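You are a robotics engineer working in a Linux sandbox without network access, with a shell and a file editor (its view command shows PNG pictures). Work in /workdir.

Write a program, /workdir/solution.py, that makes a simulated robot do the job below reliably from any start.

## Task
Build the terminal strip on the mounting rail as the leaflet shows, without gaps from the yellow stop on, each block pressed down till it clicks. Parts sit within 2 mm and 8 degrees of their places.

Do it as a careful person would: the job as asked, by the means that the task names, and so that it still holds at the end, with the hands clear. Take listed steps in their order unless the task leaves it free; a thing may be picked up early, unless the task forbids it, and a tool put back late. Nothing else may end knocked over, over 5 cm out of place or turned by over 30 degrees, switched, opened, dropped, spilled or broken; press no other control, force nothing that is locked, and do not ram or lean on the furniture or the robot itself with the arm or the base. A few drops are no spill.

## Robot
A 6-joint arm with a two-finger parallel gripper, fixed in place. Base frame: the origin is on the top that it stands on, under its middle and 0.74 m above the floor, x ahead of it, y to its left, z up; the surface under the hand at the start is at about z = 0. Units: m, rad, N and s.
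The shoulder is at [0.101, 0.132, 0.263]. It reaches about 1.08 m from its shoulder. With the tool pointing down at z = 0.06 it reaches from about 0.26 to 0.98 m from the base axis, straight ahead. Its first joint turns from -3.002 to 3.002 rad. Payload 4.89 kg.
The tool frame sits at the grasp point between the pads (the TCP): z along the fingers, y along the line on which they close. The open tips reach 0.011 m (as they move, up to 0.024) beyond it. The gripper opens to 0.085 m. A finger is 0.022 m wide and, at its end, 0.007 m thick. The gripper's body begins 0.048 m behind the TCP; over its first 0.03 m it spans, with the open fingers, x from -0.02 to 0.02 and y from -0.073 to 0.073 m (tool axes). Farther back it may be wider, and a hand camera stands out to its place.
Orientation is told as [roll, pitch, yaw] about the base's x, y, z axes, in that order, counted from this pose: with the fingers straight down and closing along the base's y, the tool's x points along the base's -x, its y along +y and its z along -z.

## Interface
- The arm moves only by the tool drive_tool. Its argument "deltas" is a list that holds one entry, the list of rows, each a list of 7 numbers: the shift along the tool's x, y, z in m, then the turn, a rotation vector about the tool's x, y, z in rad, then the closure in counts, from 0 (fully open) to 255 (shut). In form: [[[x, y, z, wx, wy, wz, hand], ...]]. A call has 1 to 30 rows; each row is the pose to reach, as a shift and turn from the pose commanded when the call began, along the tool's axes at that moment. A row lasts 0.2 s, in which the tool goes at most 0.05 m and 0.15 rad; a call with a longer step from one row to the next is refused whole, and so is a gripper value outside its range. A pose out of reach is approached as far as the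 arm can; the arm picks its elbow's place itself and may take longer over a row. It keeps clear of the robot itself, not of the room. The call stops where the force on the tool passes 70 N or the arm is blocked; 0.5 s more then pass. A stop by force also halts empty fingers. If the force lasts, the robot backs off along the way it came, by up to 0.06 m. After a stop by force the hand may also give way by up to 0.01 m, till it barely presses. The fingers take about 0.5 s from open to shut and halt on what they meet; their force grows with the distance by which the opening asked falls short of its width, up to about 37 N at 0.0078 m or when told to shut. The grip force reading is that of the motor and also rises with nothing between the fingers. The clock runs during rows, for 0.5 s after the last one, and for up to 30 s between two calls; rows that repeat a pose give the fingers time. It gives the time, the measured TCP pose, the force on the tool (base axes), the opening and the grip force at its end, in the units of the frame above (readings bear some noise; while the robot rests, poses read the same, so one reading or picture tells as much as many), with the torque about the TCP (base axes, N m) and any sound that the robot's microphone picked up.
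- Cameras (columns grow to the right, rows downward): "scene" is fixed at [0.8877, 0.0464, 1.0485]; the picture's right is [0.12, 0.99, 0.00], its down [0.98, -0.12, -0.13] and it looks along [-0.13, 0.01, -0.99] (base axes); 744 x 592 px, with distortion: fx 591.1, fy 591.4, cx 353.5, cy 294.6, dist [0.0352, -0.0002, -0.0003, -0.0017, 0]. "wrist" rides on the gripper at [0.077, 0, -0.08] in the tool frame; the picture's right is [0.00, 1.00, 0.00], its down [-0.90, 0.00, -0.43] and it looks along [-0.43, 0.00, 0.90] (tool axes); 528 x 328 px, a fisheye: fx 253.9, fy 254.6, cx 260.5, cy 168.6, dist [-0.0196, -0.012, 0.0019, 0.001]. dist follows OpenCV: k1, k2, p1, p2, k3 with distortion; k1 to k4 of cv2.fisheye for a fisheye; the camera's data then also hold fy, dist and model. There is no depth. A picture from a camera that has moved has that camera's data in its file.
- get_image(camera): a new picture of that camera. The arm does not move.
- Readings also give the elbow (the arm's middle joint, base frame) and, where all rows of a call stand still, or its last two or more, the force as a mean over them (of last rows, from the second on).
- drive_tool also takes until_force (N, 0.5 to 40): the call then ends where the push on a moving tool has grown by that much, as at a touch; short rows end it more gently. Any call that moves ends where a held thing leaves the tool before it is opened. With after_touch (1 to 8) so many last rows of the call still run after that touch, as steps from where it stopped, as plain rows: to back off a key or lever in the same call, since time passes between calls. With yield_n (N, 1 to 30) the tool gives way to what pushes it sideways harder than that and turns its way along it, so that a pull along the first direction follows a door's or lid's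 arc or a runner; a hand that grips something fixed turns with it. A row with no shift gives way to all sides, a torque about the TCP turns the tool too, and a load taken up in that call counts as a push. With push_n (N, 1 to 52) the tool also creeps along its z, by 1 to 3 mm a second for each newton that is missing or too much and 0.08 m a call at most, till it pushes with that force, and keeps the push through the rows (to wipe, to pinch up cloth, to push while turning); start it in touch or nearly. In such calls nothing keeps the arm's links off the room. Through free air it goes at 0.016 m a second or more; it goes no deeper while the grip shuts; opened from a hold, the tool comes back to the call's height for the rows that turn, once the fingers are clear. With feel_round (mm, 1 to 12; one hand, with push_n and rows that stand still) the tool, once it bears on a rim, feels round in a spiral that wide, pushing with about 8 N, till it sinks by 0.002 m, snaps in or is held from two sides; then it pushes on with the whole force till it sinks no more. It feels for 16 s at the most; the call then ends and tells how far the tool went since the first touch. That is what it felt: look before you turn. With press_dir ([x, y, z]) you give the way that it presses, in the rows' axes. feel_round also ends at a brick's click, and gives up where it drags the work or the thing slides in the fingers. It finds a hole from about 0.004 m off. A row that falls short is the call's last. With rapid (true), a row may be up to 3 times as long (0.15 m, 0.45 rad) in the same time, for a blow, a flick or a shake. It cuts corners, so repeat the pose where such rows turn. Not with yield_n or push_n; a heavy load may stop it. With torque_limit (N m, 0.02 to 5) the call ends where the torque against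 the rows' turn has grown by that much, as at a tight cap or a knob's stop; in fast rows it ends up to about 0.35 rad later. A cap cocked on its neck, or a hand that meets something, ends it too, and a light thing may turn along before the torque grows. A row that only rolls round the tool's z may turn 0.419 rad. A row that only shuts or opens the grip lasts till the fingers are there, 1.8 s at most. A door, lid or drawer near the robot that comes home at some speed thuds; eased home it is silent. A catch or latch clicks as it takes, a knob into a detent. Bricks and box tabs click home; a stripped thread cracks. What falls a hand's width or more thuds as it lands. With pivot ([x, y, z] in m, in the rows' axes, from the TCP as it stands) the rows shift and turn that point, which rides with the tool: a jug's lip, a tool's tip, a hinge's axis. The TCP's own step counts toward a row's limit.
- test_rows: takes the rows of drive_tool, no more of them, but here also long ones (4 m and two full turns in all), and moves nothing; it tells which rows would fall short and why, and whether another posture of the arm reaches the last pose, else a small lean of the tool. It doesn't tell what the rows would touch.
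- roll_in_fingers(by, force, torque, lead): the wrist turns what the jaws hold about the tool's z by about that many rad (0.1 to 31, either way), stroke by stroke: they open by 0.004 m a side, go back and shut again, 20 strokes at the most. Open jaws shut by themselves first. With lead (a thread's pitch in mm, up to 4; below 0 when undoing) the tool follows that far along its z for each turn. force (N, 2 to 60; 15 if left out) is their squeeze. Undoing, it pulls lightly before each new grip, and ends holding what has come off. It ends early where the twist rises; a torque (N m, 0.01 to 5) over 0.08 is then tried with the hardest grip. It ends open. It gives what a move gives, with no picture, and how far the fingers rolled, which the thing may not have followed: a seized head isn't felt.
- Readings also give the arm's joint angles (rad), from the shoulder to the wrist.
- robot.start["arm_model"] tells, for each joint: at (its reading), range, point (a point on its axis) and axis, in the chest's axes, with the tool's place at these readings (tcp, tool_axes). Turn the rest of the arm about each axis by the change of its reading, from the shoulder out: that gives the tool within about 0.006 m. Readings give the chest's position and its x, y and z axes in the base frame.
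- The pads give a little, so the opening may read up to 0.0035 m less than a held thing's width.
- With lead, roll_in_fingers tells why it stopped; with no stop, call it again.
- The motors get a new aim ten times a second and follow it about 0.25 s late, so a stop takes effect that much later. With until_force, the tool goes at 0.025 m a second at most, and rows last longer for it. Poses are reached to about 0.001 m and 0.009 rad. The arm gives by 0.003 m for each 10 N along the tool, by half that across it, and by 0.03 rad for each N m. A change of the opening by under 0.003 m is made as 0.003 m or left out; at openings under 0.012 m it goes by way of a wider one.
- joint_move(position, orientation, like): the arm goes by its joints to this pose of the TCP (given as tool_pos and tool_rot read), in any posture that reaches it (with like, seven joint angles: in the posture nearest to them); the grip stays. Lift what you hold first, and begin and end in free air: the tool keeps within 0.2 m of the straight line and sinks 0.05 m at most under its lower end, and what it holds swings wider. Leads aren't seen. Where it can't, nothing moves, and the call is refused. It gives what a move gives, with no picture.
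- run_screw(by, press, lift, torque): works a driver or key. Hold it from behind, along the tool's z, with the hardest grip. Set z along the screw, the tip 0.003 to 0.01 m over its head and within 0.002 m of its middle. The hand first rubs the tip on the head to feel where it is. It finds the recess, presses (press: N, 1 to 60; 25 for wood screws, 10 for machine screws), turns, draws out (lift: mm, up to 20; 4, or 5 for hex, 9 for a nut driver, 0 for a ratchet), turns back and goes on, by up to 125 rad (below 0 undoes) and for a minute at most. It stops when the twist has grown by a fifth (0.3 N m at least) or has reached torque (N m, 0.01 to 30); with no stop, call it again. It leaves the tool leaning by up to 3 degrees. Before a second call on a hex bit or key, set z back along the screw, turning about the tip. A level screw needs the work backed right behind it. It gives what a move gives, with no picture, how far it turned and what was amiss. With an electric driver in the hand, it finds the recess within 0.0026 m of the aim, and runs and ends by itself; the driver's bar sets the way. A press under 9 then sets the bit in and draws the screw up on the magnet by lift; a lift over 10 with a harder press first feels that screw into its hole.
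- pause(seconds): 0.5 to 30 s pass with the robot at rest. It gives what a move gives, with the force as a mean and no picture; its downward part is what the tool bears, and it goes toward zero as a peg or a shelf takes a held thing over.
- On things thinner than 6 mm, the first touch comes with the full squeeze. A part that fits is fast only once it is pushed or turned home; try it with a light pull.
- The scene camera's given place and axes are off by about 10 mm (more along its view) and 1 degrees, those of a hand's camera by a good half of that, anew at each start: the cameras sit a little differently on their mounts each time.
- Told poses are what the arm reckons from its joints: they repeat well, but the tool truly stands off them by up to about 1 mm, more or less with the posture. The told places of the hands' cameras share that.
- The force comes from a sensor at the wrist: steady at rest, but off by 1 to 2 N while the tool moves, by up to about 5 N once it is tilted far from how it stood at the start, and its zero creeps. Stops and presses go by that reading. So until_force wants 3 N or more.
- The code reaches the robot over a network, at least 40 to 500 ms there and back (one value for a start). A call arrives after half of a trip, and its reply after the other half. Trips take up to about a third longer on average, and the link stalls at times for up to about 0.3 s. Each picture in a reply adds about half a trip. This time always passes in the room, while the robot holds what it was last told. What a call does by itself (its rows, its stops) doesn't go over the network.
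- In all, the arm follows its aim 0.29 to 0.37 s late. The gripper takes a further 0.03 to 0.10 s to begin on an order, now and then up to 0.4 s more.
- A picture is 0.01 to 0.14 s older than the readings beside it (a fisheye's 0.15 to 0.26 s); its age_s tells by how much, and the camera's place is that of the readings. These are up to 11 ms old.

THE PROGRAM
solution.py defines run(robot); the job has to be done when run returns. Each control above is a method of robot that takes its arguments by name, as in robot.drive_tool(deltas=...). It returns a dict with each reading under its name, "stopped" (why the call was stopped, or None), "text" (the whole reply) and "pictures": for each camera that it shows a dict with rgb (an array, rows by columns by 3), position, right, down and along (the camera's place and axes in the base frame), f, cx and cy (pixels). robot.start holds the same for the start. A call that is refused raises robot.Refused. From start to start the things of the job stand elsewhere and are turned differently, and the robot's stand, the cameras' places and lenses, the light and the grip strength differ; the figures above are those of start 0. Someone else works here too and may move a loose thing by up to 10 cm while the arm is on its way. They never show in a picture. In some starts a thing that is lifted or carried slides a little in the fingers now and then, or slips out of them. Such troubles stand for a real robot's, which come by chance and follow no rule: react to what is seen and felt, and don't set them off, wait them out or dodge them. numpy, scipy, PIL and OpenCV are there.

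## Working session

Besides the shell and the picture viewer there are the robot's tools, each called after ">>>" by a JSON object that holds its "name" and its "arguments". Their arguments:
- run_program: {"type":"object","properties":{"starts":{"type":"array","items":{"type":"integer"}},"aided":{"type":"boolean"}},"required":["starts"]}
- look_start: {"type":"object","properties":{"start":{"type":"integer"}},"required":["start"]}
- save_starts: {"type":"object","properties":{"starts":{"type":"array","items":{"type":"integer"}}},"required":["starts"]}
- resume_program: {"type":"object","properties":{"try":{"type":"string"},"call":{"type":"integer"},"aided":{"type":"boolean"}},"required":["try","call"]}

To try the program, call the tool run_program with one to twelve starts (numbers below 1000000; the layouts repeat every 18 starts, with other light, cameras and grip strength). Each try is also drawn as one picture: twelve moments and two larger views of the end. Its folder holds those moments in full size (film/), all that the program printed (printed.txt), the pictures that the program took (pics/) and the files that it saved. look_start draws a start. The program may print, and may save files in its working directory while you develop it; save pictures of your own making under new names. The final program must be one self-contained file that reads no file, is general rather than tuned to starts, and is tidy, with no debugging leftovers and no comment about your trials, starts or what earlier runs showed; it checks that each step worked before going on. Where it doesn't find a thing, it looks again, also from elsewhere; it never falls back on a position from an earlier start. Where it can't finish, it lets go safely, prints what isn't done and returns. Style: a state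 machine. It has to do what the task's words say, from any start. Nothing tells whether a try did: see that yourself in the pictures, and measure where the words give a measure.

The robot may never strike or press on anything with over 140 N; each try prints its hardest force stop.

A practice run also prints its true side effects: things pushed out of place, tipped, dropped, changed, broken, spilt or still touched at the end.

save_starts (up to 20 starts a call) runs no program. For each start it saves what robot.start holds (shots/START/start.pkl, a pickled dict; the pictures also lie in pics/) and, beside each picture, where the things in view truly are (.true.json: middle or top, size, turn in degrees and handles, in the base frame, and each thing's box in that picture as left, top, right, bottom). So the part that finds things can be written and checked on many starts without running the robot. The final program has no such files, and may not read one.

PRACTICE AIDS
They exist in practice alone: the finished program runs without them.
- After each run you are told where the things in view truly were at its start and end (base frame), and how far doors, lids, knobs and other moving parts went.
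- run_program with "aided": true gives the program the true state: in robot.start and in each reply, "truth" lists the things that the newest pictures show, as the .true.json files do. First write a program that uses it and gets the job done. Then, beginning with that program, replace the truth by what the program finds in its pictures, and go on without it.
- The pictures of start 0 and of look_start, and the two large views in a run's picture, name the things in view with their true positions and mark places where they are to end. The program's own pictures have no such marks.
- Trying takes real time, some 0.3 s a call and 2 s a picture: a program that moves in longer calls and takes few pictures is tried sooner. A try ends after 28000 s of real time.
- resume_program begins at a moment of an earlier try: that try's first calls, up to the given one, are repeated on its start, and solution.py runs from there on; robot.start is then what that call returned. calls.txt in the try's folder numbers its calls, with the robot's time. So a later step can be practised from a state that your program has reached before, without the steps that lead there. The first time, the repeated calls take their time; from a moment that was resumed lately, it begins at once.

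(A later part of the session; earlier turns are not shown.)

```bash
cd /workdir; sed -n '/hint/,$p' runs/015_start0/log.txt | head -90 | cut -c1-220
```

```text
#26 hint white marker 0.562 [ 0.651 -0.02   0.014]
#28 glimpse white marker [ 0.646 -0.018  0.009] 0.000656 0.896 0.769
#30 examined white marker [ 0.648 -0.02   0.005] [ 1.    -0.001 -0.   ] 0.00116 0.868 0.53
#30 hint yellow marker 0.537 [0.89  0.42  0.013]
#32 glimpse yellow marker [0.886 0.422 0.014] 0.000749 0.894 0.865
#34 examined yellow marker [0.886 0.422 0.015] [-0.002 -0.     1.   ] 0.00111 0.9 0.741
#34 hint jumper 0.518 [0.766 0.194 0.01 ]
#36 glimpse jumper [0.767 0.193 0.014] 0.000262 0.758 0.746
#38 examined jumper [0.767 0.193 0.014] [-0.  0.  1.] 0.000521 0.779 0.745
#38 hint jumper 0.484 [ 0.439 -0.197  0.008]
#40 glimpse jumper [ 0.442 -0.195  0.014] 0.000254 0.746 0.769
#42 examined jumper [ 0.442 -0.195  0.014] [0.001 0.001 1.   ] 0.000472 0.696 0.757
#42 STATE choose
#42 STATE inspect
#45 inspect end stop [-0.095 -0.31  -0.005] 0.00623 0.000476 0.467 0.73
#45 STATE pick
#45 plan end stop 28 [ 0.1   0.   54.65] 0.00287 0.00611 1.43
#48 gripped 28 [ 0.26 -1.02  0.52]
#50 STATE carry
#52    TRUTH end stop [0.638, 0.058, 0.117] 45 1
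#52 held end stop [-4.32  0.05  6.37] [ 0.001  0.036 -0.   ] 0.000786 0.816 0.576
#52 STATE insert
#56    reply 136 stopped in row 2: the force on the tool changed by as much as was asked; the commanded pose now lies on the row's line, as far along as the tool got ["stopped in row 2: the force on the tool changed by a
#56 Setback in insert: the end stop met something on its way down
#56 STATE recover
#57 STATE carry
#59    TRUTH end stop [0.635, 0.055, 0.123] 45 5
#59 held end stop [-0.399  0.021 -0.85 ] [-0.    -0.069 -0.001] 0.000693 0.774 0.567
#59 STATE insert
#63    reply 146 stopped in row 2: the force on the tool changed by as much as was asked; the commanded pose now lies on the row's line, as far along as the tool got ["stopped in row 2: the force on the tool changed by a
#63 Setback in insert: the end stop met something on its way down
#63 STATE recover
#64 STATE carry
#66 held end stop [ 0.3   0.01 -1.86] [-0.    -0.079 -0.   ] 0.000619 0.734 0.588
#66 STATE insert
#70    reply 157 stopped in row 2: the force on the tool changed by as much as was asked; the commanded pose now lies on the row's line, as far along as the tool got ["stopped in row 2: the force on the tool changed by a
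#70 Setback in insert: the end stop met something on its way down
#70 STATE recover
#71 STATE carry
#73 held end stop [-0.037  0.002 -0.56 ] [ 0.    -0.041 -0.   ] 0.000602 0.74 0.636
#73 STATE insert
#78 push 3 [1.89 4.88 3.91] [ 0.45  0.78 -1.78] False
#79 push 6 [1.49 3.88 8.21] [ 0.65  0.68 -2.88] False
#80 push 8 [-0.21  3.68 12.41] [ 0.65  0.68 -2.98] False
#81    reply 172 None ['heard: snap'] F [-1.1, 4.4, 13.7] w 0.028
#81 push 10 [-0.91  4.78 15.01] [ 0.35  1.18 -3.88] True
#82 eased [ 8.54  1.37 -9.38] [ 1.01  0.53 -3.88]
#82 STATE release
#85 STATE choose
#85 STATE inspect
#87    TRUTH end stop [0.638, 0.058, 0.044] 45 0
#87 inspect grey terminal [-0.15  -0.364 -0.002] 0.0124 0.000216 0.151 0.743
#87 hint grey terminal 0.182 [ 0.542 -0.037  0.031]
#89 glimpse grey terminal [ 0.532 -0.049  0.032] 0.000194 0.157 0.691
#89 hint grey terminal 0.112 [ 0.555 -0.166  0.047]
#91 glimpse grey terminal [ 0.584 -0.139  0.075] 0 -0.52 0.172
#91 STATE choose
#91 STATE search
#94 hint grey terminal 0.421 [ 0.525 -0.044  0.038]
#96 glimpse grey terminal [ 0.532 -0.049  0.032] 0.00013 0.106 0.647
#96 Setback in search: cannot find grey terminal
#96 STATE recover
#97 STATE choose
#97 STATE search
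#100 hint grey terminal 0.411 [ 0.528 -0.046  0.041]
#102 glimpse grey terminal [ 0.532 -0.048  0.032] 0.000102 0.0886 0.681
#102 Setback in search: cannot find grey terminal
#102 STATE recover
#103 STATE choose
#103 STATE search
#106 hint grey terminal 0.422 [ 0.525 -0.044  0.038]
#108 glimpse grey terminal [ 0.532 -0.049  0.032] 9.41e-05 0.079 0.619
#108 Setback in search: cannot find grey terminal
#108 STATE recover
#109 STATE choose
#109 STATE search
#112 hint grey terminal 0.421 [ 0.525 -0.044  0.038]
#114 glimpse grey terminal [ 0.532 -0.049  0.032] 6.01e-05 0.0533 0.657
#114 Setback in search: cannot find grey terminal
#114 STATE recover
#115 STATE choose
#115 STATE search
#118 hint grey terminal 0.393 [ 0.528 -0.046  0.041]
#120 glimpse grey terminal [ 0.532 -0.048  0.032] 0.00013 0.119 0.644
#120 Setback in search: cannot find grey terminal
#120 STATE recover
#121 STATE choose
#121 STATE search
#124 hint grey terminal 0.413 [ 0.525 -0.044  0.038]
#126 glimpse grey terminal [ 0.532 -0.048  0.032] 0.000105 0.085 0.657
```

```bash
cd /workdir; ls; wc -l src/*.py dev/*.py; cat build.sh
```

```text
__pycache__
base0.py
base1.py
build.sh
cam0.py
dev
mont.py
pics
runs
shots
solution.py
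src
start0
t1.py
v
     9 src/00_head.py
   233 src/10_geom.py
   185 src/20_shapes.py
   233 src/30_view.py
   127 src/35_fit.py
   211 src/37_parts.py
   158 src/40_arm.py
    75 src/45_route.py
   130 src/50_grips.py
   198 src/60_cell.py
   233 src/70_job.py
    50 dev/L.py
   191 dev/geom_old.py
    19 dev/m_board.py
    10 dev/m_board2.py
    28 dev/m_small.py
    49 dev/m_tray.py
    74 dev/meas.py
    39 dev/r_dev.py
    11 dev/r_leaf.py
    26 dev/r_survey.py
    11 dev/t.py
    24 dev/t_col.py
    17 dev/t_col2.py
    11 dev/t_ev.py
    12 dev/t_fix.py
    12 dev/t_hint.py
    12 dev/t_part.py
    16 dev/t_plan.py
  2404 total
#!/bin/bash
# usage: build.sh [extra files...]
cd /workdir; cat src/*.py "$@" > solution.py; python -m py_compile solution.py && wc -l solution.py
```

```bash
cd /workdir; cat src/00_head.py src/10_geom.py src/20_shapes.py
```

```text
import functools
import itertools
import math
from collections import Counter, namedtuple

import cv2
import numpy as np
from scipy.spatial.transform import Rotation

# ---------------------------------------------------------------- geometry

MM = 1e-3
UP = np.array([0.0, 0.0, 1.0])
TOOL_DOWN = np.diag([-1.0, 1.0, -1.0])
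SIDE_LIGHT = np.array([0.6, 0.57, 0.5])     # on upright faces, compared with level ones


def pose(rot=None, at=(0.0, 0.0, 0.0)):
    T = np.eye(4)
    if rot is not None:
        T[:3, :3] = rot
    T[:3, 3] = at
    return T


def shift(x=0.0, y=0.0, z=0.0):
    return pose(None, (x, y, z))


def turn(x=0.0, y=0.0, z=0.0):
    """The pose that turns by this rotation vector."""
    return pose(cv2.Rodrigues(np.array([x, y, z], float))[0])


def inv(T):
    return pose(T[:3, :3].T, -T[:3, :3].T @ T[:3, 3])


def carry(T, points):
    return np.asarray(points, float) @ T[:3, :3].T + T[:3, 3]


def rotvec(rot):
    return Rotation.from_matrix(rot[:3, :3]).as_rotvec()


def unit(v):
    return v / (np.linalg.norm(v, axis=-1, keepdims=True) + 1e-12)


def heading(T):
    return math.atan2(T[1, 0], T[0, 0])


def wrap(angle):
    return (angle + math.pi) % (2 * math.pi) - math.pi


def moved(T, by):
    """T shifted in the base frame."""
    return pose(T[:3, :3], T[:3, 3] + by)


def nudged(T, twist):
    """T shifted and turned about its own origin, both along the base's axes."""
    return pose(turn(*twist[3:])[:3, :3] @ T[:3, :3], T[:3, 3] + twist[:3])


def between(A, B, share):
    rot = A[:3, :3] @ turn(*(share * rotvec(inv(A) @ B)))[:3, :3]
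    return pose(rot, A[:3, 3] + share * (B[:3, 3] - A[:3, 3]))


def apart(A, B):
    """Distance and angle between two poses."""
    return np.linalg.norm(A[:3, 3] - B[:3, 3]), np.linalg.norm(rotvec(inv(A) @ B))


# A convex solid; frame holds the axes along which a box fits it best.
Piece = namedtuple("Piece", "corners planes edges paint frame")
Boxes = namedtuple("Boxes", "centres axes halves")


def prism(axis, low, high, outline, paint):
    """A convex outline (mm, over the other two axes) drawn out along an axis."""
    n = len(outline)
    others = [a for a in range(3) if a != axis]
    corners = np.zeros((2 * n, 3))
    corners[:, others] = np.tile(outline, (2, 1))
    corners[:, axis] = [low] * n + [high] * n
    corners *= MM
    along = np.eye(3)[axis]
    middle = corners.mean(0)
    planes = []
    faces = [(-along, 0), (along, n)]
    faces += [(unit(np.cross(corners[(i + 1) % n] - corners[i], along)), i) for i in range(n)]
    for normal, i in faces:
        normal = normal if normal @ (corners[i] - middle) > 0 else -normal
        planes.append([*normal, normal @ corners[i]])
    edges = [e for i in range(n) for e in ((i, (i + 1) % n), (n + i, n + (i + 1) % n), (i, n + i))]
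    return Piece(corners, np.array(planes), edges, paint, np.eye(3))


def box(xs, ys, zs, paint):
    """A box in mm; a single number stands for plus and minus that much."""
    (x0, x1), (y0, y1), (z0, z1) = (sorted(s) if np.ndim(s) else (-s, s) for s in (xs, ys, zs))
    return prism(2, z0, z1, [(x0, y0), (x1, y0), (x1, y1), (x0, y1)], paint)


def slab(half_x, side, paint):
    """A plate across x whose outline is this (y, z) side and its mirror image."""
    return prism(0, -half_x, half_x, side + [(-y, z) for y, z in side[::-1]], paint)


def disc(x, y, z, radius, paint):
    ring = [(x + radius * math.cos(a), y + radius * math.sin(a)) for a in np.arange(8) * math.pi / 4]
    return prism(2, z - 0.5, z + 0.1, ring, paint)


class Shape:
    """A rigid thing made of convex pieces, with points spread along their edges."""

    SIDES = 10

    def __init__(self, pieces, spacing=1.5 * MM):
        self.pieces = pieces
        self.planes = np.zeros((len(pieces), self.SIDES, 4))
        self.planes[..., 3] = 1.0
        for row, piece in zip(self.planes, pieces):
            row[:len(piece.planes)] = piece.planes
        self.colours = np.array([PAINTS[p.paint] for p in pieces], float)
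        self.lows = np.array([p.corners.min(0) for p in pieces])
        self.highs = np.array([p.corners.max(0) for p in pieces])
        self.low, self.high = self.lows.min(0), self.highs.max(0)
        self.middle = (self.low + self.high) / 2
        self.radius = np.linalg.norm(self.high - self.middle)
        self.corners = np.vstack([p.corners for p in pieces])
        spans = [(p.frame, p.corners @ p.frame) for p in pieces]
        self.boxes = Boxes(np.array([frame @ (c.min(0) + c.max(0)) / 2 for frame, c in spans]),
                           np.array([frame.T for frame, _ in spans]),
                           np.array([np.ptp(c, axis=0) / 2 for _, c in spans]))
        ends = [(p.corners[i], p.corners[j]) for p in pieces for i, j in p.edges]
        counts = [int(np.linalg.norm(b - a) / spacing) for a, b in ends]
        self.points = np.vstack([a + np.outer((np.arange(n) + 1) / (n + 1), b - a)
                                 for (a, b), n in zip(ends, counts)])
        self.tangents = np.repeat([unit(b - a) for a, b in ends], counts, 0)
        self.edge_of = np.repeat(np.arange(len(ends)), counts)

    def inside(self, points):
        """Whether each point lies in each piece."""
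        return (np.einsum("pfk,nk->npf", self.planes[..., :3], points) <= self.planes[..., 3] + 1e-9).all(2)

    def cast(self, eye, rays):
        """Distance, piece and face at which each ray first meets the shape."""
        far = np.full(len(rays), np.inf)
        piece = np.zeros(len(rays), int)
        face = np.zeros(len(rays), int)
        to_middles = (self.lows + self.highs) / 2 - eye
        radii = np.linalg.norm(self.highs - self.lows, axis=1) / 2
        near = (rays @ to_middles.T) ** 2 > (to_middles ** 2).sum(1) - radii ** 2
        for k in np.flatnonzero(near.any(0)):
            rows = np.flatnonzero(near[:, k])
            planes = self.pieces[k].planes
            slope = rays[rows] @ planes[:, :3].T
            slope[np.abs(slope) < 1e-12] = 1e-12
            t = (planes[:, 3] - planes[:, :3] @ eye) / slope
            entries = np.where(slope < 0, t, -np.inf)
            entry = entries.max(1)
            hit = (entry < np.where(slope > 0, t, np.inf).min(1)) & (entry > 0) & (entry < far[rows] - 1e-7)
            rows = rows[hit]
            far[rows], piece[rows], face[rows] = entry[hit], k, entries[hit].argmax(1)
        return far, piece, face


class Thing:
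    def __init__(self, kind, shape, T):
        self.kind, self.shape, self.T = kind, shape, T

    @property
    def middle(self):
        return carry(self.T, self.shape.middle)


Hits = namedtuple("Hits", "far thing piece normal colour")


def cast(things, eye, rays):
    """What each ray from the eye meets first; thing -1 is the table."""
    n = len(rays)
    far = np.where(rays[:, 2] < -1e-6, (eye[2] + 0.003) / np.maximum(-rays[:, 2], 1e-6), 10.0)
    hits = Hits(far, np.full(n, -1), np.zeros(n, int), np.tile(UP, (n, 1)),
                np.tile(np.array(PAINTS["table"], float), (n, 1)))
    for k, thing in enumerate(things):
        to = thing.middle - eye
        rows = np.flatnonzero((rays @ to) ** 2 > to @ to - thing.shape.radius ** 2)
        if len(rows):
            rot = thing.T[:3, :3]
            t, piece, face = thing.shape.cast((eye - thing.T[:3, 3]) @ rot, rays[rows] @ rot)
            first = t < far[rows]
            rows, piece = rows[first], piece[first]
            far[rows], hits.thing[rows], hits.piece[rows] = t[first], k, piece
            hits.normal[rows] = thing.shape.planes[piece, face[first], :3] @ rot.T
            hits.colour[rows] = thing.shape.colours[piece]
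    return hits


def shaded(hits):
    """The colours to expect at these hits under light from above."""
    return hits.colour * (SIDE_LIGHT + (1 - SIDE_LIGHT) * hits.normal[:, 2:])



def boxes_of(things, margin=0.0):
    parts = [(carry(t.T, t.shape.boxes.centres), t.shape.boxes.axes @ t.T[:3, :3].T, t.shape.boxes.halves + margin)
             for t in things]
    return joined(parts)


def joined(groups):
    return Boxes(*(np.concatenate(column) for column in zip(*groups)))


def gaps_between(a, b, shifts, enough=0.02):
    """The least distance between two sets of boxes (below 0 where they overlap) for each shift of the first."""
    reach_a, reach_b = (np.einsum("nij,ni->nj", np.abs(s.axes), s.halves) for s in (a, b))
    offsets = b.centres[None] - a.centres[:, None]
    astray = np.abs(offsets - (shifts.max(0) + shifts.min(0)) / 2) - np.ptp(shifts, axis=0) / 2
    i, j = np.nonzero((astray - reach_a[:, None] - reach_b[None]).max(2) < enough)
    if len(i) == 0:
        return np.full(len(shifts), enough)
    crossed = np.cross(a.axes[i][:, :, None], b.axes[j][:, None]).reshape(-1, 9, 3)
    lines = np.concatenate([a.axes[i], b.axes[j], unit(crossed)], 1)
    spread = sum((np.abs(lines @ s.axes[k].transpose(0, 2, 1)) * s.halves[k][:, None]).sum(2)
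                 for s, k in ((a, i), (b, j)))
    spread[:, 6:][np.linalg.norm(crossed, axis=2) < 1e-6] = np.inf
    gaps = np.abs(lines @ offsets[i, j][..., None] - lines @ shifts.T) - spread[..., None]
    return np.minimum(enough, gaps.max(1).min(0))


def gap_between(a, b, enough=0.02):
    return gaps_between(a, b, np.zeros((1, 3)), enough)[0]

# ------------------------------------------------- the things of the job (mm)

PAINTS = {
    "table": (200, 184, 152), "tray": (214, 203, 178), "board": (90, 122, 100),
    "riser": (55, 95, 72), "steel": (215, 212, 203), "slot": (45, 55, 45),
    "label": (215, 210, 201), "yellow": (235, 205, 40), "grey": (150, 148, 145),
    "red": (215, 56, 47), "blue": (50, 95, 180), "green": (70, 160, 55),
    "black": (50, 48, 48), "orange": (240, 120, 42), "white": (231, 227, 217),
    "hole": (30, 28, 28), "pin": (205, 198, 180), "hand": (35, 33, 28),
    "paper": (215, 205, 182), "ink": (50, 65, 45), "print": (150, 150, 125),
}
PLATE_TOP = 8.0         # top of the board and of the trays
STOP_FACE = -63.5       # where the strip begins, along the board
FOOT_HEIGHT = 21.5      # height of a clicked block's feet
PITCH_PLAY = 0.2        # a block takes this much more rail than its thickness


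def board_pieces():
    pieces = [box(115, 42, (0, PLATE_TOP), "board"), box(95, 13.5, (PLATE_TOP, 20), "riser"),
              box(95, 13.5, (20, 21.4), "steel"), box((-79.4, STOP_FACE), 19.5, (25.5, 43.5), "yellow"),
              box((-93.2, -23.1), (-39.1, -28.9), (7, 8.2), "label")]
    for s in (1, -1):
        pieces += [box(95, (s * 12, s * 13.5), (21.4, 26), "steel"),
                   box(95, (s * 12, s * 17.5), (26, 27.5), "steel")]
    for x in range(-50, 76, 25):
        pieces.append(box((x - 7.5, min(x + 7.5, 78)), 3, (21, 21.5), "slot"))
    return pieces


def feet(half_x, half_y, paint):
    return [box(half_x, (s * 17.8, s * half_y), (0, 6), paint) for s in (1, -1)]


def terminal_pieces(paint):
    tag = "yellow" if paint == "green" else "white"
    pieces = [box(5.9, 28, (6, 33.5), paint), box(5.9, 14.2, (33.5, 49), paint),
              box(2.6, 4, (48, 49.05), "hole")] + feet(5.9, 24, paint)
    for s in (1, -1):
        pieces += [box(4.3, (s * 5.8, s * 12.2), (48, 49.1), tag), disc(0, s * 22.2, 33.5, 4.2, "hole")]
        if paint == "green":
            pieces += [box(6, (s * 4, s * 23), (11, 27.5), tag)]
    return pieces


def end_stop_pieces():
    return [slab(4.9, [(25, 6), (25, 20), (20, 28)], "black"),
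            box(4.9, 14, (28, 44), "black")] + feet(4.9, 24, "black")


def partition_pieces():
    return [box(1.9, 28, (6, 36), "orange"),
            slab(1.9, [(17, 36), (17, 53), (13, 58)], "orange")] + feet(1.9, 24, "orange")


def jumper_pieces():
    pins = [box((s * 4.4, s * 7.8), 2.8, (0, 13.7), "pin") for s in (1, -1)]
    return [box(10.9, 3.9, (13.7, 28), "red")] + pins


def marker_pieces(paint):
    return [box(4.5, 19, (13.2, 29), paint), slab(2, [(3.4, 0), (5.3, 1.8), (5.3, 13.2)], paint)]


# A grip site: the part's axis along which the jaws close, the width there, and
# the two faces' extent (low and high, over the other two axes). The first is the handiest.
Site = namedtuple("Site", "axis width low high")
Kind = namedtuple("Kind", "shape paint sites")


def terminal_kind(paint):
    return Kind(Shape(terminal_pieces(paint)), paint,
                [Site(1, 28.4, (-5.9, 33.5), (5.9, 49)), Site(1, 56, (-5.9, 6), (5.9, 33.5)),
                 Site(0, 11.8, (-14.2, 6), (14.2, 49))])


def marker_kind(paint):
    return Kind(Shape(marker_pieces(paint), MM), paint,
                [Site(0, 9, (-19, 13.2), (19, 29)), Site(1, 38, (-4.5, 13.2), (4.5, 29)),
                 Site(2, 29, (-2, -3.4), (2, 3.4))])


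KINDS = {
    "grey terminal": terminal_kind("grey"),
    "red terminal": terminal_kind("red"),
    "blue terminal": terminal_kind("blue"),
    "earth terminal": terminal_kind("green"),
    "end stop": Kind(Shape(end_stop_pieces()), "black",
                     [Site(1, 28, (-4.9, 28), (4.9, 44)), Site(1, 50, (-4.9, 6), (4.9, 20)),
                      Site(0, 9.8, (-14, 6), (14, 44))]),
    "partition plate": Kind(Shape(partition_pieces()), "orange",
                            [Site(1, 34, (-1.9, 36), (1.9, 53)), Site(1, 56, (-1.9, 6), (1.9, 36)),
                             Site(0, 3.8, (-15, 6), (15, 58))]),
    "jumper": Kind(Shape(jumper_pieces(), MM), "red",
                   [Site(1, 7.8, (-10.9, 13.7), (10.9, 28)), Site(0, 21.8, (-3.9, 13.7), (3.9, 28)),
                    Site(2, 28, (-7.8, -2.8), (7.8, 2.8))]),
    "white marker": marker_kind("white"),
    "yellow marker": marker_kind("yellow"),
}

# The blocks' slots in the two trays: x, y and what the slot is made for.
TRAY_SLOTS = {
    "first tray": [(-66, 48, "end stop"), (-22, 48, "earth terminal"), (22, 48, "grey terminal"),
                   (66, 48, "blue terminal"), (-22, -48, "grey terminal"), (22, -48, "red terminal")],
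    "second tray": [(-66, 48, "red terminal"), (-22, 48, "grey terminal"), (22, 48, "blue terminal"),
                    (66, 48, "earth terminal"), (-22, -48, "partition plate"), (22, -48, "end stop")],
}


def thickness(kind):
    return round(2 * KINDS[kind].shape.high[0] / MM)


def tray_pieces(name):
    pieces = [box(91.5, 87.5, (0, PLATE_TOP), "tray")]
    for x, y, kind in TRAY_SLOTS[name]:
        half = thickness(kind) / 2
        pieces += [box((x + s * (half + 0.4), x + s * (half + 3.3)), (y - 22, y + 22), (PLATE_TOP, 19.4), "tray")
                   for s in (1, -1)]
    side = 66 if name == "first tray" else -66
    for x, outer, inner in ((side, (5.2, 8.4), (2.4, 5.6)), (-side, (11.1, 6.5), (8.3, 3.6))):
        for (dx, dy), zs, paint in ((outer, (PLATE_TOP, 24.3), "tray"), (inner, (24, 24.4), "hole")):
            pieces.append(box((x - dx, x + dx), (-48 - dy, -48 + dy), zs, paint))
    return pieces


def leaflet_pieces():
    """The leaning sheet on its foot; the origin is the middle of its lower edge."""
    lean = turn(math.radians(60))[:3, :3]

    def picture(outline, paint):
        flat = prism(2, 0, 0.5, outline, paint)
        planes = np.c_[flat.planes[:, :3] @ lean.T, flat.planes[:, 3]]
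        return Piece(flat.corners @ lean.T, planes, flat.edges, paint, lean)

    pieces = [prism(0, -211, 211, [(0, 0), (152, 263), (152, 0)], "paper")._replace(frame=lean),
              picture([(-199, 226), (-182, 245), (-106, 226), (-116, 207)], "ink"),
              picture([(-91, 41), (-71, 69), (0, 76), (45, 40), (31, 11)], "ink"),
              picture([(62, 20), (62, 70), (200, 70), (200, 20)], "ink"),
              picture([(-199, 279), (-199, 297), (28, 297), (28, 279)], "print")]
    for u, v in ((-41, 200), (57, 200), (157, 210), (-155, 115), (-53, 115), (42, 115), (145, 115), (-152, 28)):
        pieces.append(picture([(u - 42, v - 5), (u - 30, v + 17), (u + 42, v), (u + 32, v - 18)], "print"))
    return pieces


FIXTURES = {
    "board": Shape(board_pieces(), 2.5 * MM),
    "first tray": Shape(tray_pieces("first tray"), 2.5 * MM),
    "second tray": Shape(tray_pieces("second tray"), 2.5 * MM),
    "leaflet": Shape(leaflet_pieces(), 20 * MM),
}

# The leaflet's steps 2 to 7, from the yellow stop on.
STRIP = ["end stop", "grey terminal", "grey terminal", "grey terminal", "earth terminal",
         "partition plate", "red terminal", "red terminal", "blue terminal", "blue terminal",
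         "earth terminal", "end stop"]
# Its steps 8 and 9: a plug, and the blocks of the strip that take it.
PLUGS = [("jumper", (6, 7)), ("jumper", (8, 9)), ("white marker", (0,)), ("yellow marker", (11,))]

Seat = namedtuple("Seat", "kind T hosts")


def leaflet_seats():
    """Every part's place in the board's frame, in the order of the leaflet."""
    seats, x = [], STOP_FACE
    for kind in STRIP:
        pitch = thickness(kind) + PITCH_PLAY
        seats.append(Seat(kind, shift((x + pitch / 2) * MM, 0, FOOT_HEIGHT * MM), ()))
        x += pitch
    for kind, hosts in PLUGS:
        host_top = FOOT_HEIGHT * MM + KINDS[STRIP[hosts[0]]].shape.high[2]
        x = np.mean([seats[h].T[0, 3] for h in hosts])
        seats.append(Seat(kind, shift(x, 0, host_top - KINDS[kind].shape.lows[0, 2]), hosts))
    return seats


SEATS = leaflet_seats()


def stocked(name, T):
    """A fixture at this pose, with the blocks that its slots are made for."""
    blocks = [Thing(kind, KINDS[kind].shape, T @ shift(x * MM, y * MM, PLATE_TOP * MM))
              for x, y, kind in TRAY_SLOTS.get(name, [])]
    return [Thing(name, FIXTURES[name], T)] + blocks
```

```bash
cd /workdir; cat src/30_view.py src/35_fit.py
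```

```text
# ------------------------------------------------------------------ pictures


class Mount:
    """The small correction of a camera's told pose, in the camera's own frame."""

    def __init__(self):
        self.T = np.eye(4)


class View:
    """A picture with its camera. Colours are scaled so that the table has its usual colour."""

    def __init__(self, picture, mount, robot=()):
        axes = np.array([picture["right"], picture["down"], picture["along"]], float).T
        self.told = pose(Rotation.from_matrix(axes).as_matrix(), picture["position"])
        self.mount, self.robot = mount, list(robot)
        self.fisheye = picture["model"] == "fisheye"
        self.K = np.array([[picture["f"], 0, picture["cx"]], [0, picture["fy"], picture["cy"]], [0, 0, 1]])
        self.dist = np.array(picture["dist"], float)
        raw = np.asarray(picture["rgb"], np.float32)
        self.height, self.width = raw.shape[:2]
        self.valid = np.zeros(raw.shape[:2], bool)
        self.valid[4:-4, 4:-4] = True
        if self.fisheye:
            rows, columns = np.indices(raw.shape[:2])
            self.valid &= np.hypot(columns - self.K[0, 2], rows - self.K[1, 2]) < 0.93 * self.K[0, 0]
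        self.rgb = raw * (np.array(PAINTS["table"]) / self.table_colour(raw)).astype(np.float32)

    def table_colour(self, raw):
        """The commonest bright, warm colour."""
        pixels = raw[self.valid][::7]
        pixels = pixels[pixels.sum(1) > 200]
        if len(pixels) < 50:
            return np.array(PAINTS["table"], float)
        hues = tint(pixels)[:, :2]
        warm = (np.abs(hues - tint(PAINTS["table"])[:2]) < 0.06).all(1)
        if warm.sum() > 50:
            pixels, hues = pixels[warm], hues[warm]
        tries = hues[::max(1, len(hues) // 60)]
        near = np.linalg.norm(hues[None] - tries[:, None], axis=2) < 0.012
        return np.median(pixels[near[near.sum(1).argmax()]], axis=0)

    @property
    def T(self):
        return self.told @ self.mount.T

    @property
    def eye(self):
        return self.T[:3, 3]

    def project(self, points):
        T = self.T
        x, y, z = np.moveaxis((np.asarray(points, float) - T[:3, 3]) @ T[:3, :3], -1, 0)
        if self.fisheye:
            r = np.hypot(x, y) + 1e-12
            angle = np.minimum(np.arctan2(r, z), 1.4)
            scale = angle * np.polyval([*self.dist[::-1], 1], angle ** 2) / r
            a, b = x * scale, y * scale
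        else:
            x, y = (np.clip(c / np.maximum(z, 1e-3), -3, 3) for c in (x, y))
            k1, k2, p1, p2, k3 = self.dist
            r2 = x * x + y * y
            scale = 1 + r2 * (k1 + r2 * (k2 + r2 * k3))
            a = x * scale + 2 * p1 * x * y + p2 * (r2 + 2 * x * x)
            b = y * scale + p1 * (r2 + 2 * y * y) + 2 * p2 * x * y
        return np.stack([self.K[0, 0] * a + self.K[0, 2], self.K[1, 1] * b + self.K[1, 2]], -1)

    def rays(self, pixels):
        pixels = np.asarray(pixels, float).reshape(-1, 1, 2)
        undistort = cv2.fisheye.undistortPoints if self.fisheye else cv2.undistortPoints
        flat = undistort(pixels, self.K, self.dist).reshape(-1, 2)
        return unit(np.c_[flat, np.ones(len(flat))] @ self.T[:3, :3].T)

    def at_height(self, pixels, z):
        rays = self.rays(pixels)
        return self.eye + rays * ((z - self.eye[2]) / np.minimum(rays[:, 2], -0.05))[:, None]

    def index(self, pixels):
        """Rows and columns of these pixels, held inside the picture."""
        return (np.clip(np.rint(pixels[..., 1]), 0, self.height - 1).astype(int),
                np.clip(np.rint(pixels[..., 0]), 0, self.width - 1).astype(int))

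    def shows(self, pixels):
        return self.valid[self.index(pixels)]

    def own_rays(self):
        """The rays of all pixels, in the camera's frame."""
        pixels = np.indices((self.height, self.width))[::-1].reshape(2, -1).T
        return (self.rays(pixels) @ self.T[:3, :3]).reshape(self.height, self.width, 3)

    def rendered(self, things, window=np.s_[:, :]):
        """What each pixel of the window should show of these things and the robot."""
        rays = self.own_rays[window]
        hits = cast(things + self.robot, self.eye, rays.reshape(-1, 3) @ self.T[:3, :3].T)
        return Hits(*(field.reshape(*rays.shape[:2], *field.shape[1:]) for field in hits))

    def pixel_size(self, point):
        return np.linalg.norm(point - self.eye) / self.K[0, 0]


def tint(rgb):
    """Two hue coordinates, which shade hardly changes, and the log of the brightness."""
    rgb = np.asarray(rgb, np.float32)
    total = rgb.sum(-1) + 60
    return np.stack([(rgb[..., 0] - rgb[..., 1]) / total, (rgb[..., 1] - rgb[..., 2]) / total, np.log(total)], -1)


LEVEL_LIGHTS = (1.0, 0.72)
UPRIGHT_LIGHTS = (0.72, np.array([0.75, 0.71, 0.64]), SIDE_LIGHT, 0.7 * SIDE_LIGHT, 0.5)


def mismatch(tints, colour, lights=LEVEL_LIGHTS + UPRIGHT_LIGHTS):
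    """How unlike the colour these tints are under the best of the lights, in squared spreads."""
    best = np.inf
    for light in lights:
        want = tint(np.array(colour) * light)
        spread = 0.007 + 0.2 * max(0, np.linalg.norm(want[:2]) - 0.05) + 0.012 * max(0, 6.2 - want[2])
        best = np.minimum(best, (((tints - want) / np.array([spread, spread, 0.2], np.float32)) ** 2).sum(-1))
    return best


def likeness(rgb, paint):
    """From 0 to 1, how much these colours look like the paint."""
    return np.exp(-mismatch(tint(rgb), PAINTS[paint]) / 6)


def peaks(field, radius, count, least):
    """The highest local maxima of a picture-sized field, as pixels."""
    size = 2 * max(1, int(radius)) + 1
    rows, columns = np.nonzero((field >= cv2.dilate(field, np.ones((size, size), np.uint8))) & (field > least))
    order = np.argsort(-field[rows, columns])[:count]
    return np.c_[columns, rows][order].astype(float)


# ------------------------------------------- finding the board, trays and leaflet

# Patches of colour from which a search starts: point (mm), paint and radius (mm).
ANCHORS = {
    "board": [((-71, 0, 43), "yellow", 8), ((0, 30, 8), "board", 10)],
    "first tray": [((66, 48, 40), "blue", 8), ((22, -48, 40), "red", 8)],
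    "second tray": [((22, 48, 40), "blue", 8), ((-22, -48, 40), "orange", 6)],
    "leaflet": [((131, 22, 39), "ink", 22), ((-20, 22, 39), "ink", 22), ((-153, 113, 196), "ink", 12)],
}


def contrast_space(rgb):
    have = tint(rgb)
    return have * np.array([4, 4, 1], np.float32)


@functools.lru_cache(maxsize=None)
def probe_of(name, blur):
    """Points on and round a fixture as seen from above, with their colours blurred by so many mm."""
    things = stocked(name, np.eye(4))
    shape = things[0].shape
    rim = 0 if name == "leaflet" else 0.014
    xs, ys = (np.arange(shape.low[a] - rim, shape.high[a] + rim, 2 * MM) for a in (0, 1))
    grid = np.stack(np.meshgrid(xs, ys, [0.0]), -1).reshape(-1, 3)
    eye = shape.middle + 30 * UP
    rays = unit(grid - eye)
    hits = cast(things, eye, rays)
    blurred = cv2.GaussianBlur(hits.colour.reshape(len(ys), len(xs), 3), (0, 0), blur / 2).reshape(-1, 3)
    keep = []
    for colour in np.unique(hits.colour, axis=0):
        rows = np.flatnonzero((hits.colour == colour).all(1) & ((hits.thing >= 0) | (rim > 0)))
        keep += list(np.random.default_rng(0).permutation(rows)[:int(1.3 * len(rows) ** 0.55)])
    return (eye + rays * hits.far[:, None])[keep], contrast_space(blurred[keep])


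def correlate(view, picture, valid, probe, places):
    """How well the probe's colours match the picture with the fixture at each (x, y, yaw)."""
    points, colours = probe
    c, s = np.cos(places[:, 2:]), np.sin(places[:, 2:])
    world = np.stack([places[:, :1] + c * points[:, 0] - s * points[:, 1],
                      places[:, 1:2] + s * points[:, 0] + c * points[:, 1],
                      np.broadcast_to(points[:, 2], (len(places), len(points)))], -1)
    index = view.index(view.project(world))
    seen = valid[index][..., None].astype(np.float32)
    count = seen.sum(1, keepdims=True) + 1e-3
    have, want = (seen * (v - (v * seen).sum(1, keepdims=True) / count) for v in (picture[index], colours))
    norm = np.sqrt(((have ** 2).sum((1, 2)) + 0.01 * len(points)) * (want ** 2).sum((1, 2))) + 1e-6
    return (have * want).sum((1, 2)) / norm * (count[:, 0, 0] / len(points)) ** 0.35


def leaders(scores, features, count):
    """The best-scoring rows, leaving out any that lies within 1 of a better one in its features."""
    order = np.argsort(-scores)
    chosen = []
    while len(order) and len(chosen) < count:
        chosen.append(order[0])
        order = order[np.linalg.norm(features[order] - features[order[0]], axis=1) > 1]
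    return chosen


def anchored_places(view, valid, name):
    """Places (x, y, yaw) that put one of the fixture's anchors on a patch of its colour."""
    pixel = view.eye[2] / view.K[0, 0]
    yaws = np.radians(np.arange(0, 360, 7.5))
    places = [np.zeros((1, 3))]
    for point, paint, radius in ANCHORS[name]:
        x, y, z = np.array(point) * MM
        field = cv2.GaussianBlur((likeness(view.rgb, paint) * valid).astype(np.float32), (0, 0),
                                 0.7 * radius * MM / pixel)
        for spot in peaks(field, 2 * radius * MM / pixel, 14, 0.03):
            at = view.at_height(spot, z)[0]
            places.append(np.c_[at[0] - x * np.cos(yaws) + y * np.sin(yaws),
                                at[1] - x * np.sin(yaws) - y * np.cos(yaws), yaws])
    return np.vstack(places)


def search_fixture(view, name, others=(), near=None):
    """The best pose of a fixture in one picture, and its score (1 is perfect).

    What the other things cover is left out; near is a rough pose, if one is known.
    """
    valid = view.valid & (view.rendered(list(others)).thing < 0)
    random = np.random.default_rng(0)
    if near is None:
        places = anchored_places(view, valid, name)
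    else:
        places = [*near[:2, 3], heading(near)] + random.uniform(-1, 1, (1500, 3)) * [0.05, 0.05, 0.15]
    pixel = view.eye[2] / view.K[0, 0]
    for blur, keep, spread in ((7, 30, 10), (5, 16, 6), (4, 10, 4), (3, 6, 3), (2, 3, 2), (1.5, 2, 1), (1.5, 1, 0)):
        picture = contrast_space(cv2.GaussianBlur(view.rgb, (0, 0), max(0.6, blur * MM / pixel)))
        scores = correlate(view, picture, valid, probe_of(name, blur), places)
        features = np.c_[places[:, :2] / 0.02, np.cos(places[:, 2]) / 0.2, np.sin(places[:, 2]) / 0.2]
        best = places[leaders(scores, features, keep)]
        jitter = random.normal(size=(60, len(best), 3)) * spread * np.array([MM, MM, 0.007])
        places = np.vstack([best, (best + jitter).reshape(-1, 3)])
    x, y, yaw = best[0]
    return shift(x, y) @ turn(0, 0, yaw), float(scores.max())
# ------------------------------------------------------ fitting poses to edges

# Edge points of a thing (in its own frame) and the lines on which a view shows them.
Marks = namedtuple("Marks", "view thing points pixels normals weights")


def expected_edges(view, thing, others, margin=1.5):
    """The thing's edge points that this view should show as a clean step in colour."""
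    points = carry(thing.T, thing.shape.points)
    pixels = view.project(points)
    along = view.project(points + 1e-4 * thing.shape.tangents @ thing.T[:3, :3].T) - pixels
    rows = np.flatnonzero(view.shows(pixels) & (np.linalg.norm(along, axis=1) > 0.3e-4 / view.pixel_size(thing.middle)))
    if len(rows) == 0:
        return rows, pixels[rows], pixels[rows], np.zeros((0, 3))
    pixels, normals = pixels[rows], unit(along[rows]) @ np.array([[0, 1], [-1, 0]])
    beside = pixels + normals * np.array([-margin, -0.15, 0.15, margin])[:, None, None]
    hits = cast([thing] + others + view.robot, view.eye, view.rays(beside))
    colours, far = shaded(hits).reshape(4, -1, 3), hits.far.reshape(4, -1)
    behind = far[1:3] - np.linalg.norm(points[rows] - view.eye, axis=1)
    slack = 0.4 * MM + 0.6 * view.pixel_size(thing.middle)
    steps = colours[2] - colours[1]
    size = np.linalg.norm(steps, axis=1)
    clutter = np.linalg.norm(colours[0] - colours[1], axis=1) + np.linalg.norm(colours[3] - colours[2], axis=1)
    on_robot = (hits.thing.reshape(4, -1) > len(others)).any(0)
    good = (np.abs(behind.min(0)) < slack) & (size > 22) & (clutter < 0.35 * size) & ~on_robot
    return rows[good], pixels[good], normals[good], steps[good]


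def find_edges(view, thing, others, reach):
    """Looks up to reach pixels to either side of each expected edge point for its step."""
    rows, pixels, normals, steps = expected_edges(view, thing, others)
    if len(rows) == 0:
        return Marks(view, thing, steps, pixels, normals, np.zeros(0))
    offsets = np.arange(-reach - 1.5, reach + 1.51, 0.5)
    across = pixels[:, None] + normals[:, None] * offsets[:, None]
    along = normals[:, None, ::-1] * [1, -1]
    profile = sum(cv2.remap(view.rgb, (across + k * along).astype(np.float32), None, cv2.INTER_CUBIC)
                  for k in (-1, 0, 1)) / 3
    rise = np.einsum("nkc,nc->nk", profile[:, 3:] - profile[:, :-3], unit(steps))
    at = (offsets[3:] + offsets[:-3])[1:-1] / 2
    before, middle, after = rise[:, :-2], rise[:, 1:-1], rise[:, 2:]
    scores = middle * np.exp(-0.5 * (at / reach) ** 2) * ((middle >= before) & (middle >= after))
    best = np.arange(len(rows)), scores.argmax(1)
    bend = np.minimum(before[best] - 2 * middle[best] + after[best], -1e-6)
    offset = at[best[1]] + np.clip(0.25 * (before[best] - after[best]) / bend, -0.25, 0.25)
    weights = np.where(scores[best] > 0, np.clip((middle[best] - 5) / 20, 0, 1), 0)
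    return Marks(view, thing, thing.shape.points[rows], pixels + normals * offset[:, None], normals, weights)


def misses(marks):
    """By how many pixels each edge point misses its line."""
    return ((marks.view.project(carry(marks.thing.T, marks.points)) - marks.pixels) * marks.normals).sum(1)


def vouched(marks, thing):
    """The marks that fit their own picture, handed over to another estimate of the same thing."""
    return marks._replace(thing=thing, weights=marks.weights / (1 + (misses(marks) / 0.6) ** 2))


def edge_support(all_marks, tolerance=1.0):
    """The share of the expected edge points that are found where they should be."""
    found = sum((m.weights * np.exp(-0.5 * (misses(m) / tolerance) ** 2)).sum() for m in all_marks)
    return found / (sum(len(m.weights) for m in all_marks) + 5)


class Freedom:
    """Things that move as one, or a camera's mount, and how far they may stray (mm and rad)."""

    def __init__(self, members, shifts, turns, axes=None):
        self.members = members
        self.spread = np.r_[np.broadcast_to(shifts, 3) * MM, np.broadcast_to(turns, 3)]
        self.axes = np.eye(3) if axes is None else axes
        self.strayed = np.zeros(6)

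    def slopes(self, marks, points, gradients):
        """How the marks' misses change with this freedom's six coordinates."""
        if marks.thing in self.members:
            origin, axes, sign = self.members[0].middle, self.axes, 1
        elif marks.view.mount in self.members:
            origin, axes, sign = marks.view.eye, marks.view.T[:3, :3], -1
        else:
            return np.zeros((len(points), 6))
        return sign * np.c_[gradients @ axes, np.cross(points - origin, gradients) @ axes]

    def move(self, twist):
        self.strayed += twist
        first = self.members[0]
        if isinstance(first, Mount):
            first.T = first.T @ shift(*twist[:3]) @ turn(*twist[3:])
            return
        change = shift(*(first.middle + self.axes @ twist[:3])) @ turn(*self.axes @ twist[3:]) @ shift(*-first.middle)
        for thing in self.members:
            thing.T = change @ thing.T


def adjust(all_marks, freedoms, reach, finest=0.4):
    """Moves the freedoms so that the edge points fall on their lines, disregarding strays."""
    all_marks = [m for m in all_marks if len(m.weights)]
    if not all_marks:
        return
    slopes = []
    for marks in all_marks:
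        points = carry(marks.thing.T, marks.points)
        nearby = marks.view.project(points + 1e-5 * np.eye(3)[:, None]) - marks.view.project(points)
        gradients = (nearby * marks.normals).sum(2).T / 1e-5
        slopes.append(np.hstack([f.slopes(marks, points, gradients) for f in freedoms]))
    spread = np.concatenate([f.spread for f in freedoms])
    strayed = np.concatenate([f.strayed for f in freedoms]) / spread
    slopes, miss = np.vstack(slopes) * spread, np.concatenate([misses(m) for m in all_marks])
    weights = np.concatenate([m.weights for m in all_marks])
    change = np.zeros(len(spread))
    for k in range(10):
        trust = weights / (1 + ((miss + slopes @ change) / max(finest, 0.6 * reach * 0.75 ** k)) ** 2)
        change = -np.linalg.solve(slopes.T @ (slopes * trust[:, None]) + np.eye(len(spread)),
                                  slopes.T @ (trust * miss) + strayed)
    for freedom, twist in zip(freedoms, (change * spread).reshape(-1, 6)):
        freedom.move(twist)


def fit(views, freedom, others, reaches):
    """Fits things that move as one to the edges in these views; returns the last edges found."""
    things = freedom.members
    for reach in reaches:
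        marks = [find_edges(view, thing, [t for t in things if t is not thing] + others, reach)
                 for view in views for thing in things]
        adjust(marks, [freedom], reach)
    return marks
```

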